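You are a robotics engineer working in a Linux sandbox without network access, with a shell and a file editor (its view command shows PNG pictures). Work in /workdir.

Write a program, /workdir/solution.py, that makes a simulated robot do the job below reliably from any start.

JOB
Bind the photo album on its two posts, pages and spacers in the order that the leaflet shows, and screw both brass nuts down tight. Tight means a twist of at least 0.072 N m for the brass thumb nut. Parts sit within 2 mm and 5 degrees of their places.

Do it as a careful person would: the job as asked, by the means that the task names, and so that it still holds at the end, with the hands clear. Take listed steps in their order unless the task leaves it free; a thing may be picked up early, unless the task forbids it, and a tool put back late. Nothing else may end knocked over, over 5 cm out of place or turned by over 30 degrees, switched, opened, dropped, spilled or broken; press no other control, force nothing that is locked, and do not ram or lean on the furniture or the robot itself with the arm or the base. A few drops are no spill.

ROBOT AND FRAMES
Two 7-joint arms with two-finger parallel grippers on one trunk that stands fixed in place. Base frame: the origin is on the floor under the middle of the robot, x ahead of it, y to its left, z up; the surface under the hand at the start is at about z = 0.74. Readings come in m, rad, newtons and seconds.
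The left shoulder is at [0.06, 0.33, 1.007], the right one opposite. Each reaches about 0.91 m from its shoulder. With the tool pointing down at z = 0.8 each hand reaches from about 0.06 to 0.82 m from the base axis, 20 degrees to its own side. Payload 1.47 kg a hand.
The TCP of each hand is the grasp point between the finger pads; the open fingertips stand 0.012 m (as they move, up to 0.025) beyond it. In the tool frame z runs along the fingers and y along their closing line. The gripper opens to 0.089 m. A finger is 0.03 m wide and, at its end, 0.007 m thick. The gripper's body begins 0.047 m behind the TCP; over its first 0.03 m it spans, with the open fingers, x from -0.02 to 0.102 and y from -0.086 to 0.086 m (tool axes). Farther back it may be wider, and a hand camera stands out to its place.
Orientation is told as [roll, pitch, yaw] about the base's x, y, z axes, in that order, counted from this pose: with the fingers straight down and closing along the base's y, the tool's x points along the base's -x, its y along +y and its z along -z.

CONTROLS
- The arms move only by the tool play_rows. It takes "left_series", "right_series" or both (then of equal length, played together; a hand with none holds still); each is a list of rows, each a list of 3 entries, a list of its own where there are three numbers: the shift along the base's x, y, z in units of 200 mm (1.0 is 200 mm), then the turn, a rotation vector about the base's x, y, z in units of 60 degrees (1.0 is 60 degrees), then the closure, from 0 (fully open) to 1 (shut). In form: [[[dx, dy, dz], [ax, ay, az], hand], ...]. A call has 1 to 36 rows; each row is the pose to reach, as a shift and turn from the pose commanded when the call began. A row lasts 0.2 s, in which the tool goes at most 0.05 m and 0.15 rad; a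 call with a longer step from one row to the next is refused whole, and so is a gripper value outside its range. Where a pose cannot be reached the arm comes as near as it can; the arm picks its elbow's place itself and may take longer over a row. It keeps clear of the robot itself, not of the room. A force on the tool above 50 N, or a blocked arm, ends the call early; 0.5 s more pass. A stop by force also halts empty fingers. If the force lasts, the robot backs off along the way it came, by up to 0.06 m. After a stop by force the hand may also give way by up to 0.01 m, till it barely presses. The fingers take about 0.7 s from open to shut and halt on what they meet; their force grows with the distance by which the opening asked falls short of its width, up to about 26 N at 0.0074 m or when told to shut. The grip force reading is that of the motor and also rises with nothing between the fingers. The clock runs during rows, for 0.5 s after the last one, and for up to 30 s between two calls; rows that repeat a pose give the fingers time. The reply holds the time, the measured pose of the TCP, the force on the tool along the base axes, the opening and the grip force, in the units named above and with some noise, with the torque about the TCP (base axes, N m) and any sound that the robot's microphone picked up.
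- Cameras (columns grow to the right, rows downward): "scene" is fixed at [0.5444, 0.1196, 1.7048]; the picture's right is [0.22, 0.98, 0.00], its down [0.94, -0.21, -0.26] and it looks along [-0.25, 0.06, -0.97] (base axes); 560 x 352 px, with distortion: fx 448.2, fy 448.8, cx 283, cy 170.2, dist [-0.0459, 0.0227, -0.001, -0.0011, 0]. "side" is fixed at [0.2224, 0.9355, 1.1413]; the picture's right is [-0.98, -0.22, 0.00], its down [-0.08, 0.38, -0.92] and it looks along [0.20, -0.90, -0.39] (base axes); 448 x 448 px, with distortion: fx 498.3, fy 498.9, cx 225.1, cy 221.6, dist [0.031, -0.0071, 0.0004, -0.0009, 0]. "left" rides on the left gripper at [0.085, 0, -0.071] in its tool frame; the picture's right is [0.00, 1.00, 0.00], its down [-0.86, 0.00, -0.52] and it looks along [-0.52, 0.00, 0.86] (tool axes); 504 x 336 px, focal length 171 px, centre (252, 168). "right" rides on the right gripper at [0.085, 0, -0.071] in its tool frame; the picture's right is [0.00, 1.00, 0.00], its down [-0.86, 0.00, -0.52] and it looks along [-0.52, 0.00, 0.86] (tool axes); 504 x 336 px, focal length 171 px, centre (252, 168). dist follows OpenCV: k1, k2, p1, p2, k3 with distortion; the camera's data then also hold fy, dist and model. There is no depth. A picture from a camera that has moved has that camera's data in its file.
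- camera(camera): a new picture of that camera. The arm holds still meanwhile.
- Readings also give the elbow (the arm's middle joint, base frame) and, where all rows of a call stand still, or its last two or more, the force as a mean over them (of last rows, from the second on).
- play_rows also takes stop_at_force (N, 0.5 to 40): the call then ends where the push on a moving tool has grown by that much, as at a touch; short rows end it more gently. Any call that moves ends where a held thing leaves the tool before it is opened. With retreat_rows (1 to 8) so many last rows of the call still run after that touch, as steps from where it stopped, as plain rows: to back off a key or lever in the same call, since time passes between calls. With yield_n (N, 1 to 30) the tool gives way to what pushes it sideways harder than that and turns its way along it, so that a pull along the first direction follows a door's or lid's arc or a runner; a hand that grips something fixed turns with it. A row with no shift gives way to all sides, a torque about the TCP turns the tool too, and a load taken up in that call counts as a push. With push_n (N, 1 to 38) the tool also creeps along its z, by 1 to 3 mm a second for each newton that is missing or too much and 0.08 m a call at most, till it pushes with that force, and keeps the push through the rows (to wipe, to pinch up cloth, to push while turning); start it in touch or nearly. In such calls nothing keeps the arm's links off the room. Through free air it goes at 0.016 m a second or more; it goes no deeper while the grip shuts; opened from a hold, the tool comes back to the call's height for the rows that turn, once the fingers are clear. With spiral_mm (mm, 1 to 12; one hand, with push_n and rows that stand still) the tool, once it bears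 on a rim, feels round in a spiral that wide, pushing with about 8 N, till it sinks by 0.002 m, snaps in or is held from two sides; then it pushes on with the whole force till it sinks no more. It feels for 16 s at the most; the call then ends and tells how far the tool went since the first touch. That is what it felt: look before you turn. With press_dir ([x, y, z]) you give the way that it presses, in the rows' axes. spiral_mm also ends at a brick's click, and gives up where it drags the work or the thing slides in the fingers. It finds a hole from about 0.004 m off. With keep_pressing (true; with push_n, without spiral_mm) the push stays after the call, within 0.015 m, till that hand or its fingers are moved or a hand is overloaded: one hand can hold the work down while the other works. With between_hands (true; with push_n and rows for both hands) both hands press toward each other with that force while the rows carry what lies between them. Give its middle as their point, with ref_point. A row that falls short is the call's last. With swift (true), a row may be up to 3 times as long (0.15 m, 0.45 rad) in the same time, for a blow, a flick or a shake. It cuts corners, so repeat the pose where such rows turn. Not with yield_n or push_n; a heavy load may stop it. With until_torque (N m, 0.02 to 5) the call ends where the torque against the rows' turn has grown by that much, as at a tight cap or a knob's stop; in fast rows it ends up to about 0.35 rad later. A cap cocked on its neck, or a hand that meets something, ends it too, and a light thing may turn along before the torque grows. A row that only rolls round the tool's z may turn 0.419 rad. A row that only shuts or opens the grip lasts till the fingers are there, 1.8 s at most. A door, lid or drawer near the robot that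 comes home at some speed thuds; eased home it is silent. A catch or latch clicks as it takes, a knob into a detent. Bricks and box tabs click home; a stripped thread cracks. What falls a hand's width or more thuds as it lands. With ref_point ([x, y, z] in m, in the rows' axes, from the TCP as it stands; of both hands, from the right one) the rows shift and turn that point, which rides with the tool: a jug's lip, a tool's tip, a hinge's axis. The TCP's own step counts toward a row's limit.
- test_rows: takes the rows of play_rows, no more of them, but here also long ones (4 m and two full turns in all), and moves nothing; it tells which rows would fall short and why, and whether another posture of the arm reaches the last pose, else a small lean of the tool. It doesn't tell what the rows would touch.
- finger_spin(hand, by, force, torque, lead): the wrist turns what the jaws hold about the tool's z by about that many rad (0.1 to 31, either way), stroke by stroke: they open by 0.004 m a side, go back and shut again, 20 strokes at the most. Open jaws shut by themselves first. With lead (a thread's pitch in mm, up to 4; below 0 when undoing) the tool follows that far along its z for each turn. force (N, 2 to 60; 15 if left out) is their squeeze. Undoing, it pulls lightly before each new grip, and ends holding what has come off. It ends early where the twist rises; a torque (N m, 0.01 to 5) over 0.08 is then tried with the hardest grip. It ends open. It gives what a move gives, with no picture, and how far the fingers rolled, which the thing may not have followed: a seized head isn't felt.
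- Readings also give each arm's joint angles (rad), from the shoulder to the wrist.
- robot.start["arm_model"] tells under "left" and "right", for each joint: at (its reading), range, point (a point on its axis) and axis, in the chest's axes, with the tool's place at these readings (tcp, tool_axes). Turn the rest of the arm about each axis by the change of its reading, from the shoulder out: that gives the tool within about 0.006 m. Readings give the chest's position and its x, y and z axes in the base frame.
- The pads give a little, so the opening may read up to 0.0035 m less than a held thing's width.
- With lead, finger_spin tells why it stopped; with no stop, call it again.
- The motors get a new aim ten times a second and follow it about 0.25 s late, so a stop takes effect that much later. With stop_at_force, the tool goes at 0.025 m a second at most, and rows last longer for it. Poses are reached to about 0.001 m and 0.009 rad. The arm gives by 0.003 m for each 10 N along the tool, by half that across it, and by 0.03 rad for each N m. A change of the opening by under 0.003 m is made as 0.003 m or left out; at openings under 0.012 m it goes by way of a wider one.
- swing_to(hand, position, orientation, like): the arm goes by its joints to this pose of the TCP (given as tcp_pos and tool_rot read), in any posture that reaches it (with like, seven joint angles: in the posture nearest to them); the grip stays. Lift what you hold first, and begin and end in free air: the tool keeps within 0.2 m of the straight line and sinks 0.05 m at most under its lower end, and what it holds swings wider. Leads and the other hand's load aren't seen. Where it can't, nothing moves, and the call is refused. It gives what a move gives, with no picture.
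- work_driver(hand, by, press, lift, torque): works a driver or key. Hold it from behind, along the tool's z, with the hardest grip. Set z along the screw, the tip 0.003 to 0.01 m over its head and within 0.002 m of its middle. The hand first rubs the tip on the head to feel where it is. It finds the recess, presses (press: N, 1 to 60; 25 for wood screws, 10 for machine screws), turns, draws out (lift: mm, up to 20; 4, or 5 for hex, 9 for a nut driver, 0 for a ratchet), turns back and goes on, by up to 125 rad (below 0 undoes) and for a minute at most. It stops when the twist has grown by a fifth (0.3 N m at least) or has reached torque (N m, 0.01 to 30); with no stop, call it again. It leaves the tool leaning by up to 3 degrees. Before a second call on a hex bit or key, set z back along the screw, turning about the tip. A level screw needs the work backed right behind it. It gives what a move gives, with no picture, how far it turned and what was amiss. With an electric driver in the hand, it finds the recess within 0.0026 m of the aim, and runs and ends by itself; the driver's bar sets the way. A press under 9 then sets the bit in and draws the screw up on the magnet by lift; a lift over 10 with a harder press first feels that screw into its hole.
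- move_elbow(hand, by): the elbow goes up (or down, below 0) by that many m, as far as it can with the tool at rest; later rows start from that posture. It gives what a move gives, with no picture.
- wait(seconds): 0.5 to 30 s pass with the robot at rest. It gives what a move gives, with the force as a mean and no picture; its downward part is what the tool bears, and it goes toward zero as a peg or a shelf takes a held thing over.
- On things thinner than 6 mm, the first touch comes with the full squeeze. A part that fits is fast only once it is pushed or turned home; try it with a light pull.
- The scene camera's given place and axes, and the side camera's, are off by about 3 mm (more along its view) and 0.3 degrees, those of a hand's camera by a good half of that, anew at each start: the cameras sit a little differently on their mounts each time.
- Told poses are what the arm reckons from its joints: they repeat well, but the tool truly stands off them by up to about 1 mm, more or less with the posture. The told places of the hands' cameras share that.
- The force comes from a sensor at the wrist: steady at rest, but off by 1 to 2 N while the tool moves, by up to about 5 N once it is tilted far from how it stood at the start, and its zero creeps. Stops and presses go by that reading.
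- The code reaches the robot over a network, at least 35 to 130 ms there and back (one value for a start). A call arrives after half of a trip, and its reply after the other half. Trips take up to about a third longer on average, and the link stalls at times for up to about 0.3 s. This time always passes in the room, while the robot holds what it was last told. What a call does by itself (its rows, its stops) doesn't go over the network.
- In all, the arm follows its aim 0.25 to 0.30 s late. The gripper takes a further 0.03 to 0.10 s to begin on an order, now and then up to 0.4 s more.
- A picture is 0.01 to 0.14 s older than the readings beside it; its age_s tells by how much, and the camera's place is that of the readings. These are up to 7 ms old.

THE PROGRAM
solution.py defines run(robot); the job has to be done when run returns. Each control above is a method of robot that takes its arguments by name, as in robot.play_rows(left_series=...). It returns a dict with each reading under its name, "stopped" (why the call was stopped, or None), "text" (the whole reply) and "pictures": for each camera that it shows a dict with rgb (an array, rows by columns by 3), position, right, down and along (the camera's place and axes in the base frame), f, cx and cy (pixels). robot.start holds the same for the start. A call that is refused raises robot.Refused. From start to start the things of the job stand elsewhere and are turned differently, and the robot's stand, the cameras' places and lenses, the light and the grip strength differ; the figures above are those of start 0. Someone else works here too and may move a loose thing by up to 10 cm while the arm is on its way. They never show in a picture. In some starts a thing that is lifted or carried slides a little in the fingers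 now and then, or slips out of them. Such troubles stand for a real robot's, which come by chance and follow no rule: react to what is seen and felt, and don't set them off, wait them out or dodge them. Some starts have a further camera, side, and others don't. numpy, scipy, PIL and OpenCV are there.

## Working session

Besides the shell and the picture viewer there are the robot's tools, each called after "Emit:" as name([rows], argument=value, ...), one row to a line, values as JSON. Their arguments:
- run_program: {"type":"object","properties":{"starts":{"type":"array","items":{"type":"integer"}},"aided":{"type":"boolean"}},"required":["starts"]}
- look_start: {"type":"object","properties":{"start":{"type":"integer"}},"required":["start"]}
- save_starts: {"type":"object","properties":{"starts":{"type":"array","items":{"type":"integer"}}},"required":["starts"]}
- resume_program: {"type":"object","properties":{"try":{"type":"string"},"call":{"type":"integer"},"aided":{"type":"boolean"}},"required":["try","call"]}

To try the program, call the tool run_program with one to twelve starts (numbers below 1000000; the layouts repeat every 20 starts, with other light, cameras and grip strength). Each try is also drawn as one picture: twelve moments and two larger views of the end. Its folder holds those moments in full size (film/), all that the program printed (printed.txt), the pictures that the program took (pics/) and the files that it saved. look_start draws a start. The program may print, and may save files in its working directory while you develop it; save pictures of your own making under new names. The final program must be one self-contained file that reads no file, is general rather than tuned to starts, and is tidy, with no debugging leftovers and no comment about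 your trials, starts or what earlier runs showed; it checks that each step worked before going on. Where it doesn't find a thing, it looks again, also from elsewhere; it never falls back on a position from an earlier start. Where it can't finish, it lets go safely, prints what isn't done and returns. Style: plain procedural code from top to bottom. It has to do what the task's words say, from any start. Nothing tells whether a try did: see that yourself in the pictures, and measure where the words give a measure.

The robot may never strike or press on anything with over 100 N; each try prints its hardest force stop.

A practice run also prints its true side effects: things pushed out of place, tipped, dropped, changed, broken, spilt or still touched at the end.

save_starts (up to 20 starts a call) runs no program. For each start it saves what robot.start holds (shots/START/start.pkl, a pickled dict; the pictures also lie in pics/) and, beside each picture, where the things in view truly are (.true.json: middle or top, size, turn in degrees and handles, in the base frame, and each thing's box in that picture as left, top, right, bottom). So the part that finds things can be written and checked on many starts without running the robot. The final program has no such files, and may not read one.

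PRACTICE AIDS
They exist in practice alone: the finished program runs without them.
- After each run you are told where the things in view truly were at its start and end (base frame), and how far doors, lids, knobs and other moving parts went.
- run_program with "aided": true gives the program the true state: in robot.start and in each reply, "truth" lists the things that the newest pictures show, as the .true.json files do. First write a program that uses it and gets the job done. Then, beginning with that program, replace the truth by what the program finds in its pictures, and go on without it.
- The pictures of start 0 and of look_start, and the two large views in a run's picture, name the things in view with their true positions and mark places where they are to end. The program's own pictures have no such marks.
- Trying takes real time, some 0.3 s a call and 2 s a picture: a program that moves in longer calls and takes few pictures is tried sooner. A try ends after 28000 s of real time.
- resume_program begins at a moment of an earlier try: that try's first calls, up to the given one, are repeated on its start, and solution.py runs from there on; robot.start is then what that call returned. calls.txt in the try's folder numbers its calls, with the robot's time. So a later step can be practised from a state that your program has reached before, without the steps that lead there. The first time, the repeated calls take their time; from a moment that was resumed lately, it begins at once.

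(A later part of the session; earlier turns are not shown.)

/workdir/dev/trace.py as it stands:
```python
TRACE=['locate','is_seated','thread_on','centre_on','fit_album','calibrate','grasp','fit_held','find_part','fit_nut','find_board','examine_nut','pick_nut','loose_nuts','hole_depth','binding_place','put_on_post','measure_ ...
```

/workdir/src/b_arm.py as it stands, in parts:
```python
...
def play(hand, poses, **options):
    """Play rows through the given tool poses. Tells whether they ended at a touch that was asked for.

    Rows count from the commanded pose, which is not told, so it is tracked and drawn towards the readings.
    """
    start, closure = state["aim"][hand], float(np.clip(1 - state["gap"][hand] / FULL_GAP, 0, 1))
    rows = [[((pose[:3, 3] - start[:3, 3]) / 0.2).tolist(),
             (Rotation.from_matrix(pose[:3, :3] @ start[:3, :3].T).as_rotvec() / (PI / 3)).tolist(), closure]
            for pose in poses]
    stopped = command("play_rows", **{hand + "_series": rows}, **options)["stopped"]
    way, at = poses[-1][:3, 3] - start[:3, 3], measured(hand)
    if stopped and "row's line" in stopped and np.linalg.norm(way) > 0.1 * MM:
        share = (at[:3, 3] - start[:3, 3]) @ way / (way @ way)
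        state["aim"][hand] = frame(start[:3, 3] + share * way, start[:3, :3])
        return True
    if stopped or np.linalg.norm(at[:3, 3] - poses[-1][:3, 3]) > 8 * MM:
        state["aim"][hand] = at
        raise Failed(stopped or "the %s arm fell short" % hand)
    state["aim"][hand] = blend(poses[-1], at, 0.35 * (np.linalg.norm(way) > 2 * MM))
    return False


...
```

```bash
cd /workdir; n=$(grep -n "^250 " runs/023_start9/log.txt | head -1 | cut -d: -f1); tail -n +$n runs/023_start9/log.txt | sed 's/play_rows //; s/T\[[^]]*\]//' | cut -c1-200 | head -40; grep "^426 " runs/023_start2/log.txt | cut -c150-420; cat runs/023_start*/log.txt | grep "# probe [brogcs]" | awk '{printf "%s %s | ",$3,$NF} $NF=="ok"{print ""}' | sort | uniq -c | sort -rn; cat runs/023_start*/log.txt | grep "# seated" | cut -c1-130 | sort | awk '{print $3,$4,$5,$6,$8,$10,substr($11,1,4)}' | column -c 200
```

```text
250 t379.5 camera look<thread_on<add_part {'camera': 'right'} PIC65
# fit_held ['cover'] -> ([11.5, 0.0, 18.1] yaw 179.9 lean 1.0, 1) | true [366.4, 105.7, 794.0] yaw -19.0 lean 0.0 tilt 0
# fit_album [] -> ([406.9, 90.6, 740.0] yaw -19.5 lean 0.0, 0.6667) | true [405.4, 91.7, 760.0] yaw -19.0 lean 0.0 tilt 0
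251 t381.4 move<thread_on<add_part  R p[396.1, 93.4, 804.6] r[-0.016, 0.002, 2.807] F[0.2, 0.2, 0.1]  w56.0 g19.1 j3=-0.45 j7=1.03 E[0.2, -0.8, -0.4]
252 t384.6 move<lower<thread_on<add_part {'stop_at_force': 3.0} R p[396.6, 93.9, 791.3] r[-0.014, 0.002, 2.807] F[0.2, 0.7, 0.5]  w56.0 g19.7 j3=-0.43 j7=1.02 STOP:stopped in row 13 (right hand): the 
# probe cover [0. 0.] [ 0.7 -0. ] 30.3 ok
253 t386.1 set_gap<let_go<thread_on<add_part  R p[396.7, 93.9, 791.3] r[-0.016, 0.002, 2.807] F[0.1, 0.4, 0.1]  w65.6 g0.1 j3=-0.43 j7=1.02 E[0.7, 0.0, 0.0]
254 t387.6 move<rise<let_go<thread_on<add_part  R p[396.4, 93.9, 824.9] r[-0.016, 0.002, 2.807] F[0.3, 0.1, 0.0]  w65.6 g0.0 j3=-0.46 j7=1.05 E[0.4, 0.0, -0.1]
# thread_on ['right', 'cover'] -> None
255 t388.8 move<travel<look_at_album<is_seated<add_part  R p[398.0, 94.1, 829.9] r[0.002, 0.0, 2.798] F[0.4, 0.5, 0.3]  w88.4 g0.0 j3=-0.46 j7=1.06 E[0.5, 0.2, -0.1]
256 t388.8 camera look<look_at_album<is_seated<add_part {'camera': 'right'} PIC66
257 t390.2 move<travel<look_at_album<is_seated<add_part  R p[354.7, 108.7, 830.1] r[0.002, 0.002, 2.798] F[0.2, 0.3, 0.1]  w88.4 g0.0 j3=-0.45 j7=1.16 E[-0.3, -0.2, 0.1]
258 t390.2 camera look<look_at_album<is_seated<add_part {'camera': 'right'} PIC67
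# seated cover [-0.5, -0.4, 6.6] yaw 0.2 lean 5.3 0.9055555555555556 [[0.764, 0.78]] 0.7671507931573824
# is_seated ['right', 'cover'] -> False
259 t393.4 move<park<make_room<travel<look_at_album<measure_album  R p[399.8, -300.1, 909.7] r[-0.004, 0.001, 3.14] F[0.0, 0.3, 0.1]  w88.4 g0.1 j3=-0.83 j7=0.46 E[-0.2, -0.1, -0.3]
260 t396.3 move<travel<look_at_album<measure_album<place_album<add_part  L p[397.1, 93.0, 830.0] r[-0.007, 0.002, 2.798] F[0.3, 0.3, -0.3]  w88.8 g0.1 j3=-0.37 j7=0.26 E[-0.4, -0.9, 0.0]
261 t396.3 camera look<look_at_album<measure_album<place_album<add_part {'camera': 'left'} PIC68
262 t397.6 move<travel<look_at_album<measure_album<place_album<add_part  L p[354.5, 109.0, 830.3] r[-0.005, 0.003, 2.797] F[0.6, 0.0, -0.5]  w88.8 g0.1 j3=-0.34 j7=0.35 E[-0.5, 0.1, 0.3]
263 t397.6 camera look<look_at_album<measure_album<place_album<add_part {'camera': 'left'} PIC69
# fit_album [] -> ([404.3, 87.8, 740.1] yaw -19.1 lean 0.0, 0.4924) | true [405.4, 91.7, 760.0] yaw -19.0 lean 0.0 tilt 0
# measure_album ['left'] -> False
264 t398.9 move<travel<centre_on<find_album<place_album<add_part  L p[350.6, 110.7, 840.1] r[-0.002, -0.003, 2.808] F[0.4, 0.1, -0.4]  w88.8 g0.0 j3=-0.34 j7=0.37 E[0.3, 0.1, 0.1]
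265 t398.9 camera look<centre_on<find_album<place_album<add_part {'camera': 'left'} PIC70
# centre_on ['left', 'green'] -> None
# find_album ['left'] -> False
# PRINT Could not thread on the cover: the album was not found again.
# PRINT Not done: thread on the cover; screw on the first nut; screw on the second nut; tighten the first nut; tighten the second nut.
266 t402.0 move<park<clear_hands  L p[399.4, 500.6, 910.7] r[0.002, -0.002, -3.14] F[0.4, 0.0, -0.3]  w88.8 g0.0 j3=-0.95 j7=-0.15 E[-0.6, 0.6, 0.7]
.01] w50.8 g20.6 j3=0.16 j7=0.13 STOP:stopped in row 3 (left hand): the held thing left the tool; the commanded pose is now the measured one
      6 spacer ok | 
      3 green ok | 
      2 orange ok | 
      2 cover ok | 
      1 spacer tip | spacer shoulder | spacer shoulder | spacer ok | 
      1 spacer shoulder | spacer shoulder | spacer shoulder | spacer ok | 
      1 spacer shoulder | spacer ok | 
      1 red tip | red ok | 
      1 red shoulder | red shoulder | red shoulder | red ok | 
      1 red ok | 
      1 orange shoulder | orange ok | 
      1 cover shoulder | cover ok | 
      1 blue tip | blue tip | blue tip | blue tip | blue ok | 
      1 blue tip | blue ok | 
      1 blue ok | bash: column: command not found
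```

View /workdir/runs/023_start12/film.png

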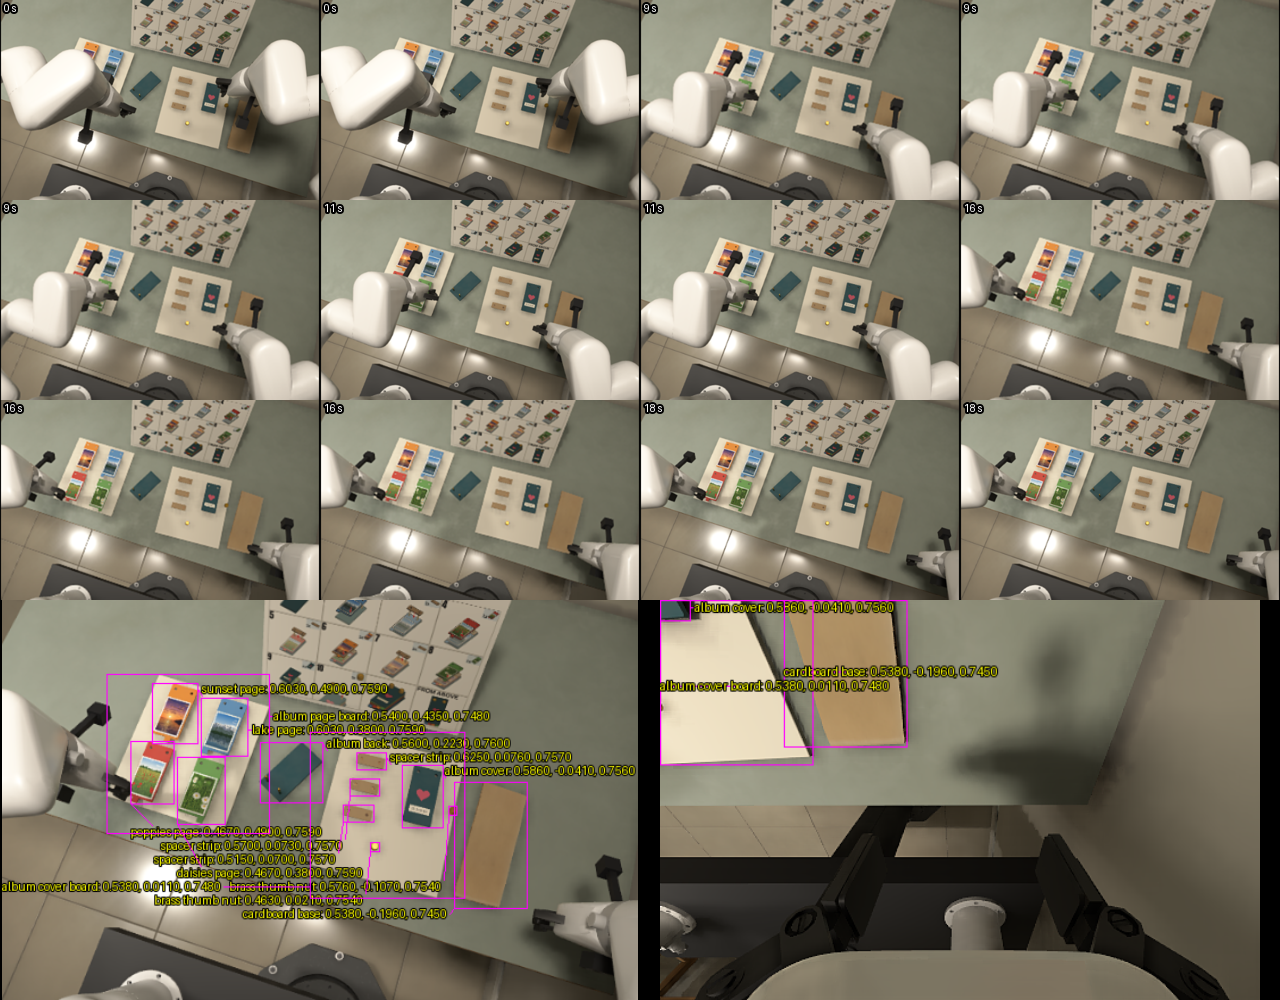

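```bash
cd /workdir && ls && wc -l src/* dev/* && cat build.sh && cat src/a_head.py src/b_arm.py
```

```text
__pycache__
build.sh
dev
pics
runs
shots
solution.py
src
start0
tmp
  115 src/a_head.py
  233 src/b_arm.py
  337 src/c_see.py
  136 src/d_find.py
  184 src/e_stack.py
  114 src/f_nutsee.py
  206 src/g_nuts.py
   43 src/h_run.py
   39 dev/base.py
   19 dev/e1.py
   38 dev/e2.py
   24 dev/e3.py
   12 dev/e3b.py
   24 dev/e4.py
   12 dev/e4b.py
   24 dev/e5.py
   12 dev/e5b.py
   24 dev/e6.py
   11 dev/e6b.py
   13 dev/ehead.py
   14 dev/geo.py
   24 dev/kin.py
   37 dev/off.py
   14 dev/sheet.py
   89 dev/tail.py
    1 dev/trace.py
 1799 total
#!/bin/bash
# usage: build.sh [final | extra dev file]
cd /workdir
if [ "$1" = final ]; then cat src/[a-z]_*.py > solution.py
else ( cat src/[a-z]_*.py; [ -n "$1" ] && cat $1; cat dev/trace.py dev/tail.py ) > solution.py; fi
python3 -m py_compile solution.py && wc -l solution.py
"""Bind the photo album: thread pages, spacers and cover on the two posts, then screw both nuts down."""
import cv2
import numpy as np
from scipy.ndimage import gaussian_filter1d
from scipy.spatial.transform import Rotation

MM = 0.001
PI = np.pi
HANDS = ("left", "right")
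SIDE = {"left": 1, "right": -1}
UP = np.array([0.0, 0.0, 1.0])

# Heights in the base frame (m).
TABLE = 0.740
BOARD = TABLE + 8 * MM
RIBS = TABLE + 15.8 * MM
TRAVEL = TABLE + 0.085

# Sizes (mm). A flat part's frame lies midway between its holes or posts, on the plate's underside,
# with x towards the spine and z up.
PAGES = ("blue", "red", "orange", "green")
ORDER = ("blue", "spacer", "red", "spacer", "orange", "spacer", "green", "cover")
TAB = {"blue": 21, "red": 7, "orange": -7, "green": -21}
PLATE = {
    "page": dict(x=(-105, 11), half=28, thick=2.4, under=0, grip=-12),
    "spacer": dict(x=(-11, 11), half=28, thick=3, under=0, grip=0),
    "cover": dict(x=(-105, 11), half=28, thick=4, under=3, grip=-12),
    "back": dict(x=(-107, 13), half=30, thick=5.6, under=0, grip=0),
}
POST_Y, POST_RADIUS, POST_TOP, HOLE_RADIUS = 18, 2.35, 40, 3
NUT_RADIUS, NUT_TOP_RADIUS, NUT_HEIGHT, NUT_MIDDLE = 7.4, 6.5, 13, 6.7
THREAD_PITCH = 0.8
BOARD_HALF = (140, 125)
FULL_GAP = 88.9

# The tool's lean, and its yaw, at which a nut that is let go tips over by a quarter turn.
NUT_TIP, NUT_TIP_YAW = np.radians(62), np.radians(120)

# Hue, its tolerance (degrees) and the range of saturation, after white balance.
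COLOURS = {
    "teal": (185, 13, 0.20, 0.70),
    "blue": (208, 12, 0.25, 0.70),
    "red": (7, 13, 0.40, 0.90),
    "orange": (32, 13, 0.48, 0.90),
    "green": (101, 20, 0.27, 0.60),
    "tan": (37, 10, 0.25, 0.50),
    "pink": (348, 16, 0.30, 0.80),
    "brass": (44, 12, 0.54, 1.10),
    "cream": (50, 38, -1.0, 0.30),
    "plain": (0, 999, -1.0, 0.21),
}

# Sideways offsets (mm) at which a hole is tried on a post, in turn.
PROBES = ((0, 0), (-0.8, 0), (0.8, 0), (0, 0), (0, 0.8), (0, -0.8), (-0.8, 0.8), (0.8, -0.8), (-1.6, 0), (1.6, 0),
          (-0.8, -0.8), (0.8, 0.8))

# What the program knows: the robot, its last readings, the commanded poses and the things seen.
state = {}


class Failed(Exception):
    """A step that could not be done."""


# ---------------------------------------------------------------- geometry

def wrap(angle):
    return (angle + PI) % (2 * PI) - PI


def rotation(vector):
    return Rotation.from_rotvec(vector).as_matrix()


def frame(position, axes=np.eye(3)):
    pose = np.eye(4)
    pose[:3, :3], pose[:3, 3] = axes, position
    return pose


def flat(position, yaw):
    return frame(position, rotation(yaw * UP))


def blend(a, b, share):
    turn = Rotation.from_matrix(b[:3, :3] @ a[:3, :3].T).as_rotvec()
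    return frame(a[:3, 3] + share * (b[:3, 3] - a[:3, 3]), rotation(share * turn) @ a[:3, :3])


def place_of(pose, millimetres):
    """Points given in mm in a thing's frame, in m in the base frame."""
    return np.asarray(millimetres, float) * MM @ pose[:3, :3].T + pose[:3, 3]


def yaw_of(pose):
    return np.arctan2(-pose[0, 1], pose[1, 1])


def lean_of(pose):
    return np.arccos(np.clip(abs(pose[2, 2]), 0, 1))


def apart(a, b):
    """Horizontal distance between two places."""
    return np.hypot(a[0] - b[0], a[1] - b[1])


def kind_of(part):
    return "page" if part in PAGES else part


def colour_of(part):
    return {"spacer": "tan", "cover": "teal", "back": "teal"}.get(part, part)


# ---------------------------------------------------------------- arms

def tool(position, yaw, tilt=0.0):
    """A tool pose: fingers down, turned by yaw, and leaning by tilt so that its camera rises."""
    return frame(position, Rotation.from_euler("yz", [tilt, yaw]).as_matrix() @ np.diag([-1.0, 1.0, -1.0]))


def finger_length(gap):
    """How far (mm) the fingertips stand beyond the TCP at an opening (mm)."""
    return np.sqrt(55 ** 2 - (gap / 2 - 9) ** 2) - 29.8


def command(control, **arguments):
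    """Call one of the robot's controls and keep its readings."""
    try:
        reply = getattr(state["robot"], control)(**arguments)
    except state["robot"].Refused as refusal:
        raise Failed(str(refusal))
    state["now"] = {**state["now"], **reply}
    return reply


def measured(hand):
    now = state["now"]
    axes = Rotation.from_euler("xyz", now[hand + "_tool_rot"]).as_matrix() @ np.diag([-1.0, 1.0, -1.0])
    return frame(now[hand + "_tcp_pos"], axes)


def opening(hand):
    return state["now"][hand + "_width"] / MM


def shoulder(hand):
    return np.array(state["model"][hand]["point"][0]) + state["now"]["chest position"]


def reach(hand, position):
    return apart(shoulder(hand), position)


def bearing(hand, position):
    """The angle by which the arm has to swing inward to point at a place."""
    offset = position - shoulder(hand)
    return -SIDE[hand] * np.arctan2(offset[1], offset[0])


def wrist_angle(hand, pose):
    """The last joint's angle at a pose, with the elbow straight above the arm."""
    return wrap(bearing(hand, pose[:3, 3]) - PI + SIDE[hand] * yaw_of(pose))


def forward(hand, joints):
    """The tool's pose, and each joint's point and axis."""
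    model = state["model"][hand]
    link, points, axes = frame(state["now"]["chest position"]), [], []
    for point, axis, angle in zip(np.array(model["point"]), np.array(model["axis"]), joints - model["at"]):
        axis = axis / np.linalg.norm(axis)
        points.append(place_of(link, point / MM))
        axes.append(link[:3, :3] @ axis)
        turn = rotation(axis * angle)
        link = link @ frame(point - turn @ point, turn)
    return link @ frame(model["tcp"], np.array(model["tool_axes"]).T), np.array(points), np.array(axes)


def posture(hand, pose):
    """Joint angles that reach a pose with the elbow up, away from the wall; None if there are none."""
    joints = np.array([bearing(hand, pose[:3, 3]), 0.3, 0, 1.8, 0, 1.0, wrist_angle(hand, pose)])
    free = [0, 1, 3, 4, 5, 6]
    for _ in range(60):
        at, points, axes = forward(hand, joints)
        turn = Rotation.from_matrix(pose[:3, :3] @ at[:3, :3].T).as_rotvec()
        error = np.r_[pose[:3, 3] - at[:3, 3], 0.3 * turn]
        if np.linalg.norm(error) < 0.3 * MM:
            return joints
        jacobian = np.vstack([np.cross(axes, at[:3, 3] - points).T, 0.3 * axes.T])[:, free]
        step = jacobian.T @ np.linalg.solve(jacobian @ jacobian.T + 1e-4 * np.eye(6), error)
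        joints[free] += step / max(1, np.abs(step).max() / 0.4)
    return None


def margin(hand, pose):
    """How far (rad) the arm is from its joints' ends and from being stretched straight at a pose."""
    joints = posture(hand, pose)
    if joints is None:
        return -1.0
    low, high = np.array(state["model"][hand]["range"]).T
    return min((joints - low).min(), (high - joints).min(), joints[3] - 0.6)


def swing(hand, pose):
    """Go through free air to a pose, in the posture with the elbow up."""
    joints = posture(hand, pose)
    if joints is None:
        raise Failed("a pose is out of the %s arm's reach" % hand)
    angles = Rotation.from_matrix(pose[:3, :3] @ np.diag([-1.0, 1.0, -1.0])).as_euler("xyz")
    stopped = command("swing_to", hand=hand, position=pose[:3, 3].tolist(), orientation=angles.tolist(),
                      like=joints.tolist())["stopped"]
    state["aim"][hand] = measured(hand) if stopped else pose
    if stopped:
        raise Failed(stopped)


def play(hand, poses, **options):
    """Play rows through the given tool poses. Tells whether they ended at a touch that was asked for.

    Rows count from the commanded pose, which is not told, so it is tracked and drawn towards the readings.
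    """
    start, closure = state["aim"][hand], float(np.clip(1 - state["gap"][hand] / FULL_GAP, 0, 1))
    rows = [[((pose[:3, 3] - start[:3, 3]) / 0.2).tolist(),
             (Rotation.from_matrix(pose[:3, :3] @ start[:3, :3].T).as_rotvec() / (PI / 3)).tolist(), closure]
            for pose in poses]
    stopped = command("play_rows", **{hand + "_series": rows}, **options)["stopped"]
    way, at = poses[-1][:3, 3] - start[:3, 3], measured(hand)
    if stopped and "row's line" in stopped and np.linalg.norm(way) > 0.1 * MM:
        share = (at[:3, 3] - start[:3, 3]) @ way / (way @ way)
        state["aim"][hand] = frame(start[:3, 3] + share * way, start[:3, :3])
        return True
    if stopped or np.linalg.norm(at[:3, 3] - poses[-1][:3, 3]) > 8 * MM:
        state["aim"][hand] = at
        raise Failed(stopped or "the %s arm fell short" % hand)
    state["aim"][hand] = blend(poses[-1], at, 0.35 * (np.linalg.norm(way) > 2 * MM))
    return False


def move(hand, goal, step=30, **options):
    """Move straight to a pose by step mm a row, turning the way that the wrist's range allows."""
    start = state["aim"][hand]
    shift = goal[:3, 3] - start[:3, 3]
    wrist = state["now"][hand + "_joint angles"][6] + bearing(hand, goal[:3, 3]) - bearing(hand, start[:3, 3])
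    spin = wrap(yaw_of(goal) - yaw_of(start))
    if abs(wrist + SIDE[hand] * spin) > PI and abs(spin) > 0.3:
        spin -= 2 * PI * np.sign(spin)
    bend = Rotation.from_matrix(rotation(-spin * UP) @ goal[:3, :3] @ start[:3, :3].T).as_rotvec()
    count = int(max(np.linalg.norm(shift) / (step * MM), np.hypot(spin, np.linalg.norm(bend)) / 0.14)) + 1
    poses = [frame(start[:3, 3] + share * shift, rotation(share * spin * UP) @ rotation(share * bend) @ start[:3, :3])
             for share in np.arange(1, count + 1) / count]
    batch = 20 if abs(spin) > 2.8 else 32
    return any(play(hand, poses[first:first + batch] + [goal] * (first + batch >= count), **options)
               for first in range(0, count, batch))


def at_height(pose, z):
    return frame([pose[0, 3], pose[1, 3], z], pose[:3, :3])


def rise(hand, z=TRAVEL, step=20):
    if state["aim"][hand][2, 3] < z - MM:
        move(hand, at_height(state["aim"][hand], z), step=step)


def lower(hand, z, step, force=3.0):
    """Go straight down, gently. Tells whether something was touched."""
    return move(hand, at_height(state["aim"][hand], z), step=step, stop_at_force=force)


def set_gap(hand, gap):
    """Open or shut the fingers to a gap (mm) and return the opening reached."""
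    state["gap"][hand] = gap
    play(hand, [state["aim"][hand]] * 3)
    return opening(hand)


def park(hand):
    """Take a hand up and out of the other one's way."""
    rise(hand)
    goal = tool([0.40, 0.50 if hand == "left" else -0.30, TABLE + 0.17], PI)
    if np.linalg.norm(goal - state["aim"][hand]) > 0.01:
        move(hand, goal, step=45)


def make_room(hand, position):
    other = HANDS[1 - HANDS.index(hand)]
    if apart(state["aim"][other][:3, 3], position) < 0.38:
        park(other)


def travel(hand, goal):
    """Take an empty hand over everything on the table to a pose, and open it."""
    make_room(hand, goal[:3, 3])
    rise(hand)
    state["gap"][hand] = FULL_GAP
    above = at_height(goal, max(goal[2, 3], TRAVEL))
    move(hand, above, step=45)
    if abs(state["now"][hand + "_joint angles"][2]) > 0.5:
        rise(hand, TRAVEL + 0.05)
        swing(hand, state["aim"][hand])
    if state["aim"][hand][2, 3] > goal[2, 3] + 2 * MM:
        move(hand, goal)


def carry(hand, goal, height, step=25):
    """Take a held thing up to a height of the tool, across, and down to a pose."""
    rise(hand, height, step=10)
    make_room(hand, goal[:3, 3])
    move(hand, at_height(goal, max(height, goal[2, 3])), step=step)
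    if goal[2, 3] < height - MM:
        move(hand, goal, step=10)


def grasp(hand, goal, width, slack=10, floor=False, spare=3):
    """Come down with the fingers slack mm wider than a thing, and shut them on it at the goal pose.

    Where the fingertips are to end at a floor, they feel for it first. They may be held up spare mm too high.
    """
    growth = (finger_length(width) - finger_length(width + slack)) * MM
    state["gap"][hand] = width + slack
    move(hand, at_height(goal, state["aim"][hand][2, 3]))
    move(hand, at_height(goal, goal[2, 3] + (9 + spare) * MM), step=15)
    touched = lower(hand, goal[2, 3] - (growth + 2 * MM) * floor, 2)
    z = measured(hand)[2, 3] + growth + 0.6 * MM if touched else goal[2, 3]
    if z > goal[2, 3] + spare * MM:
        raise Failed("the fingers came down on something")
    if touched or floor:
        move(hand, at_height(goal, z))
    set_gap(hand, width + 3)
    if abs(set_gap(hand, width - 8) - width + 1) > 3:
        raise Failed("the fingers missed what they were to take")


def let_go(hand, slack=10):
    set_gap(hand, min(opening(hand) + slack, FULL_GAP))
    rise(hand, max(TRAVEL, state["aim"][hand][2, 3] + 0.02), step=12)


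def is_holding(hand):
    return opening(hand) > state["gap"][hand] + 4


def nearer_hand(*positions):
    """The hand for which some places lie best: not stretched out, and not folded up."""
    return min(HANDS, key=lambda hand: max(abs(reach(hand, position) - 0.42) for position in positions))
```

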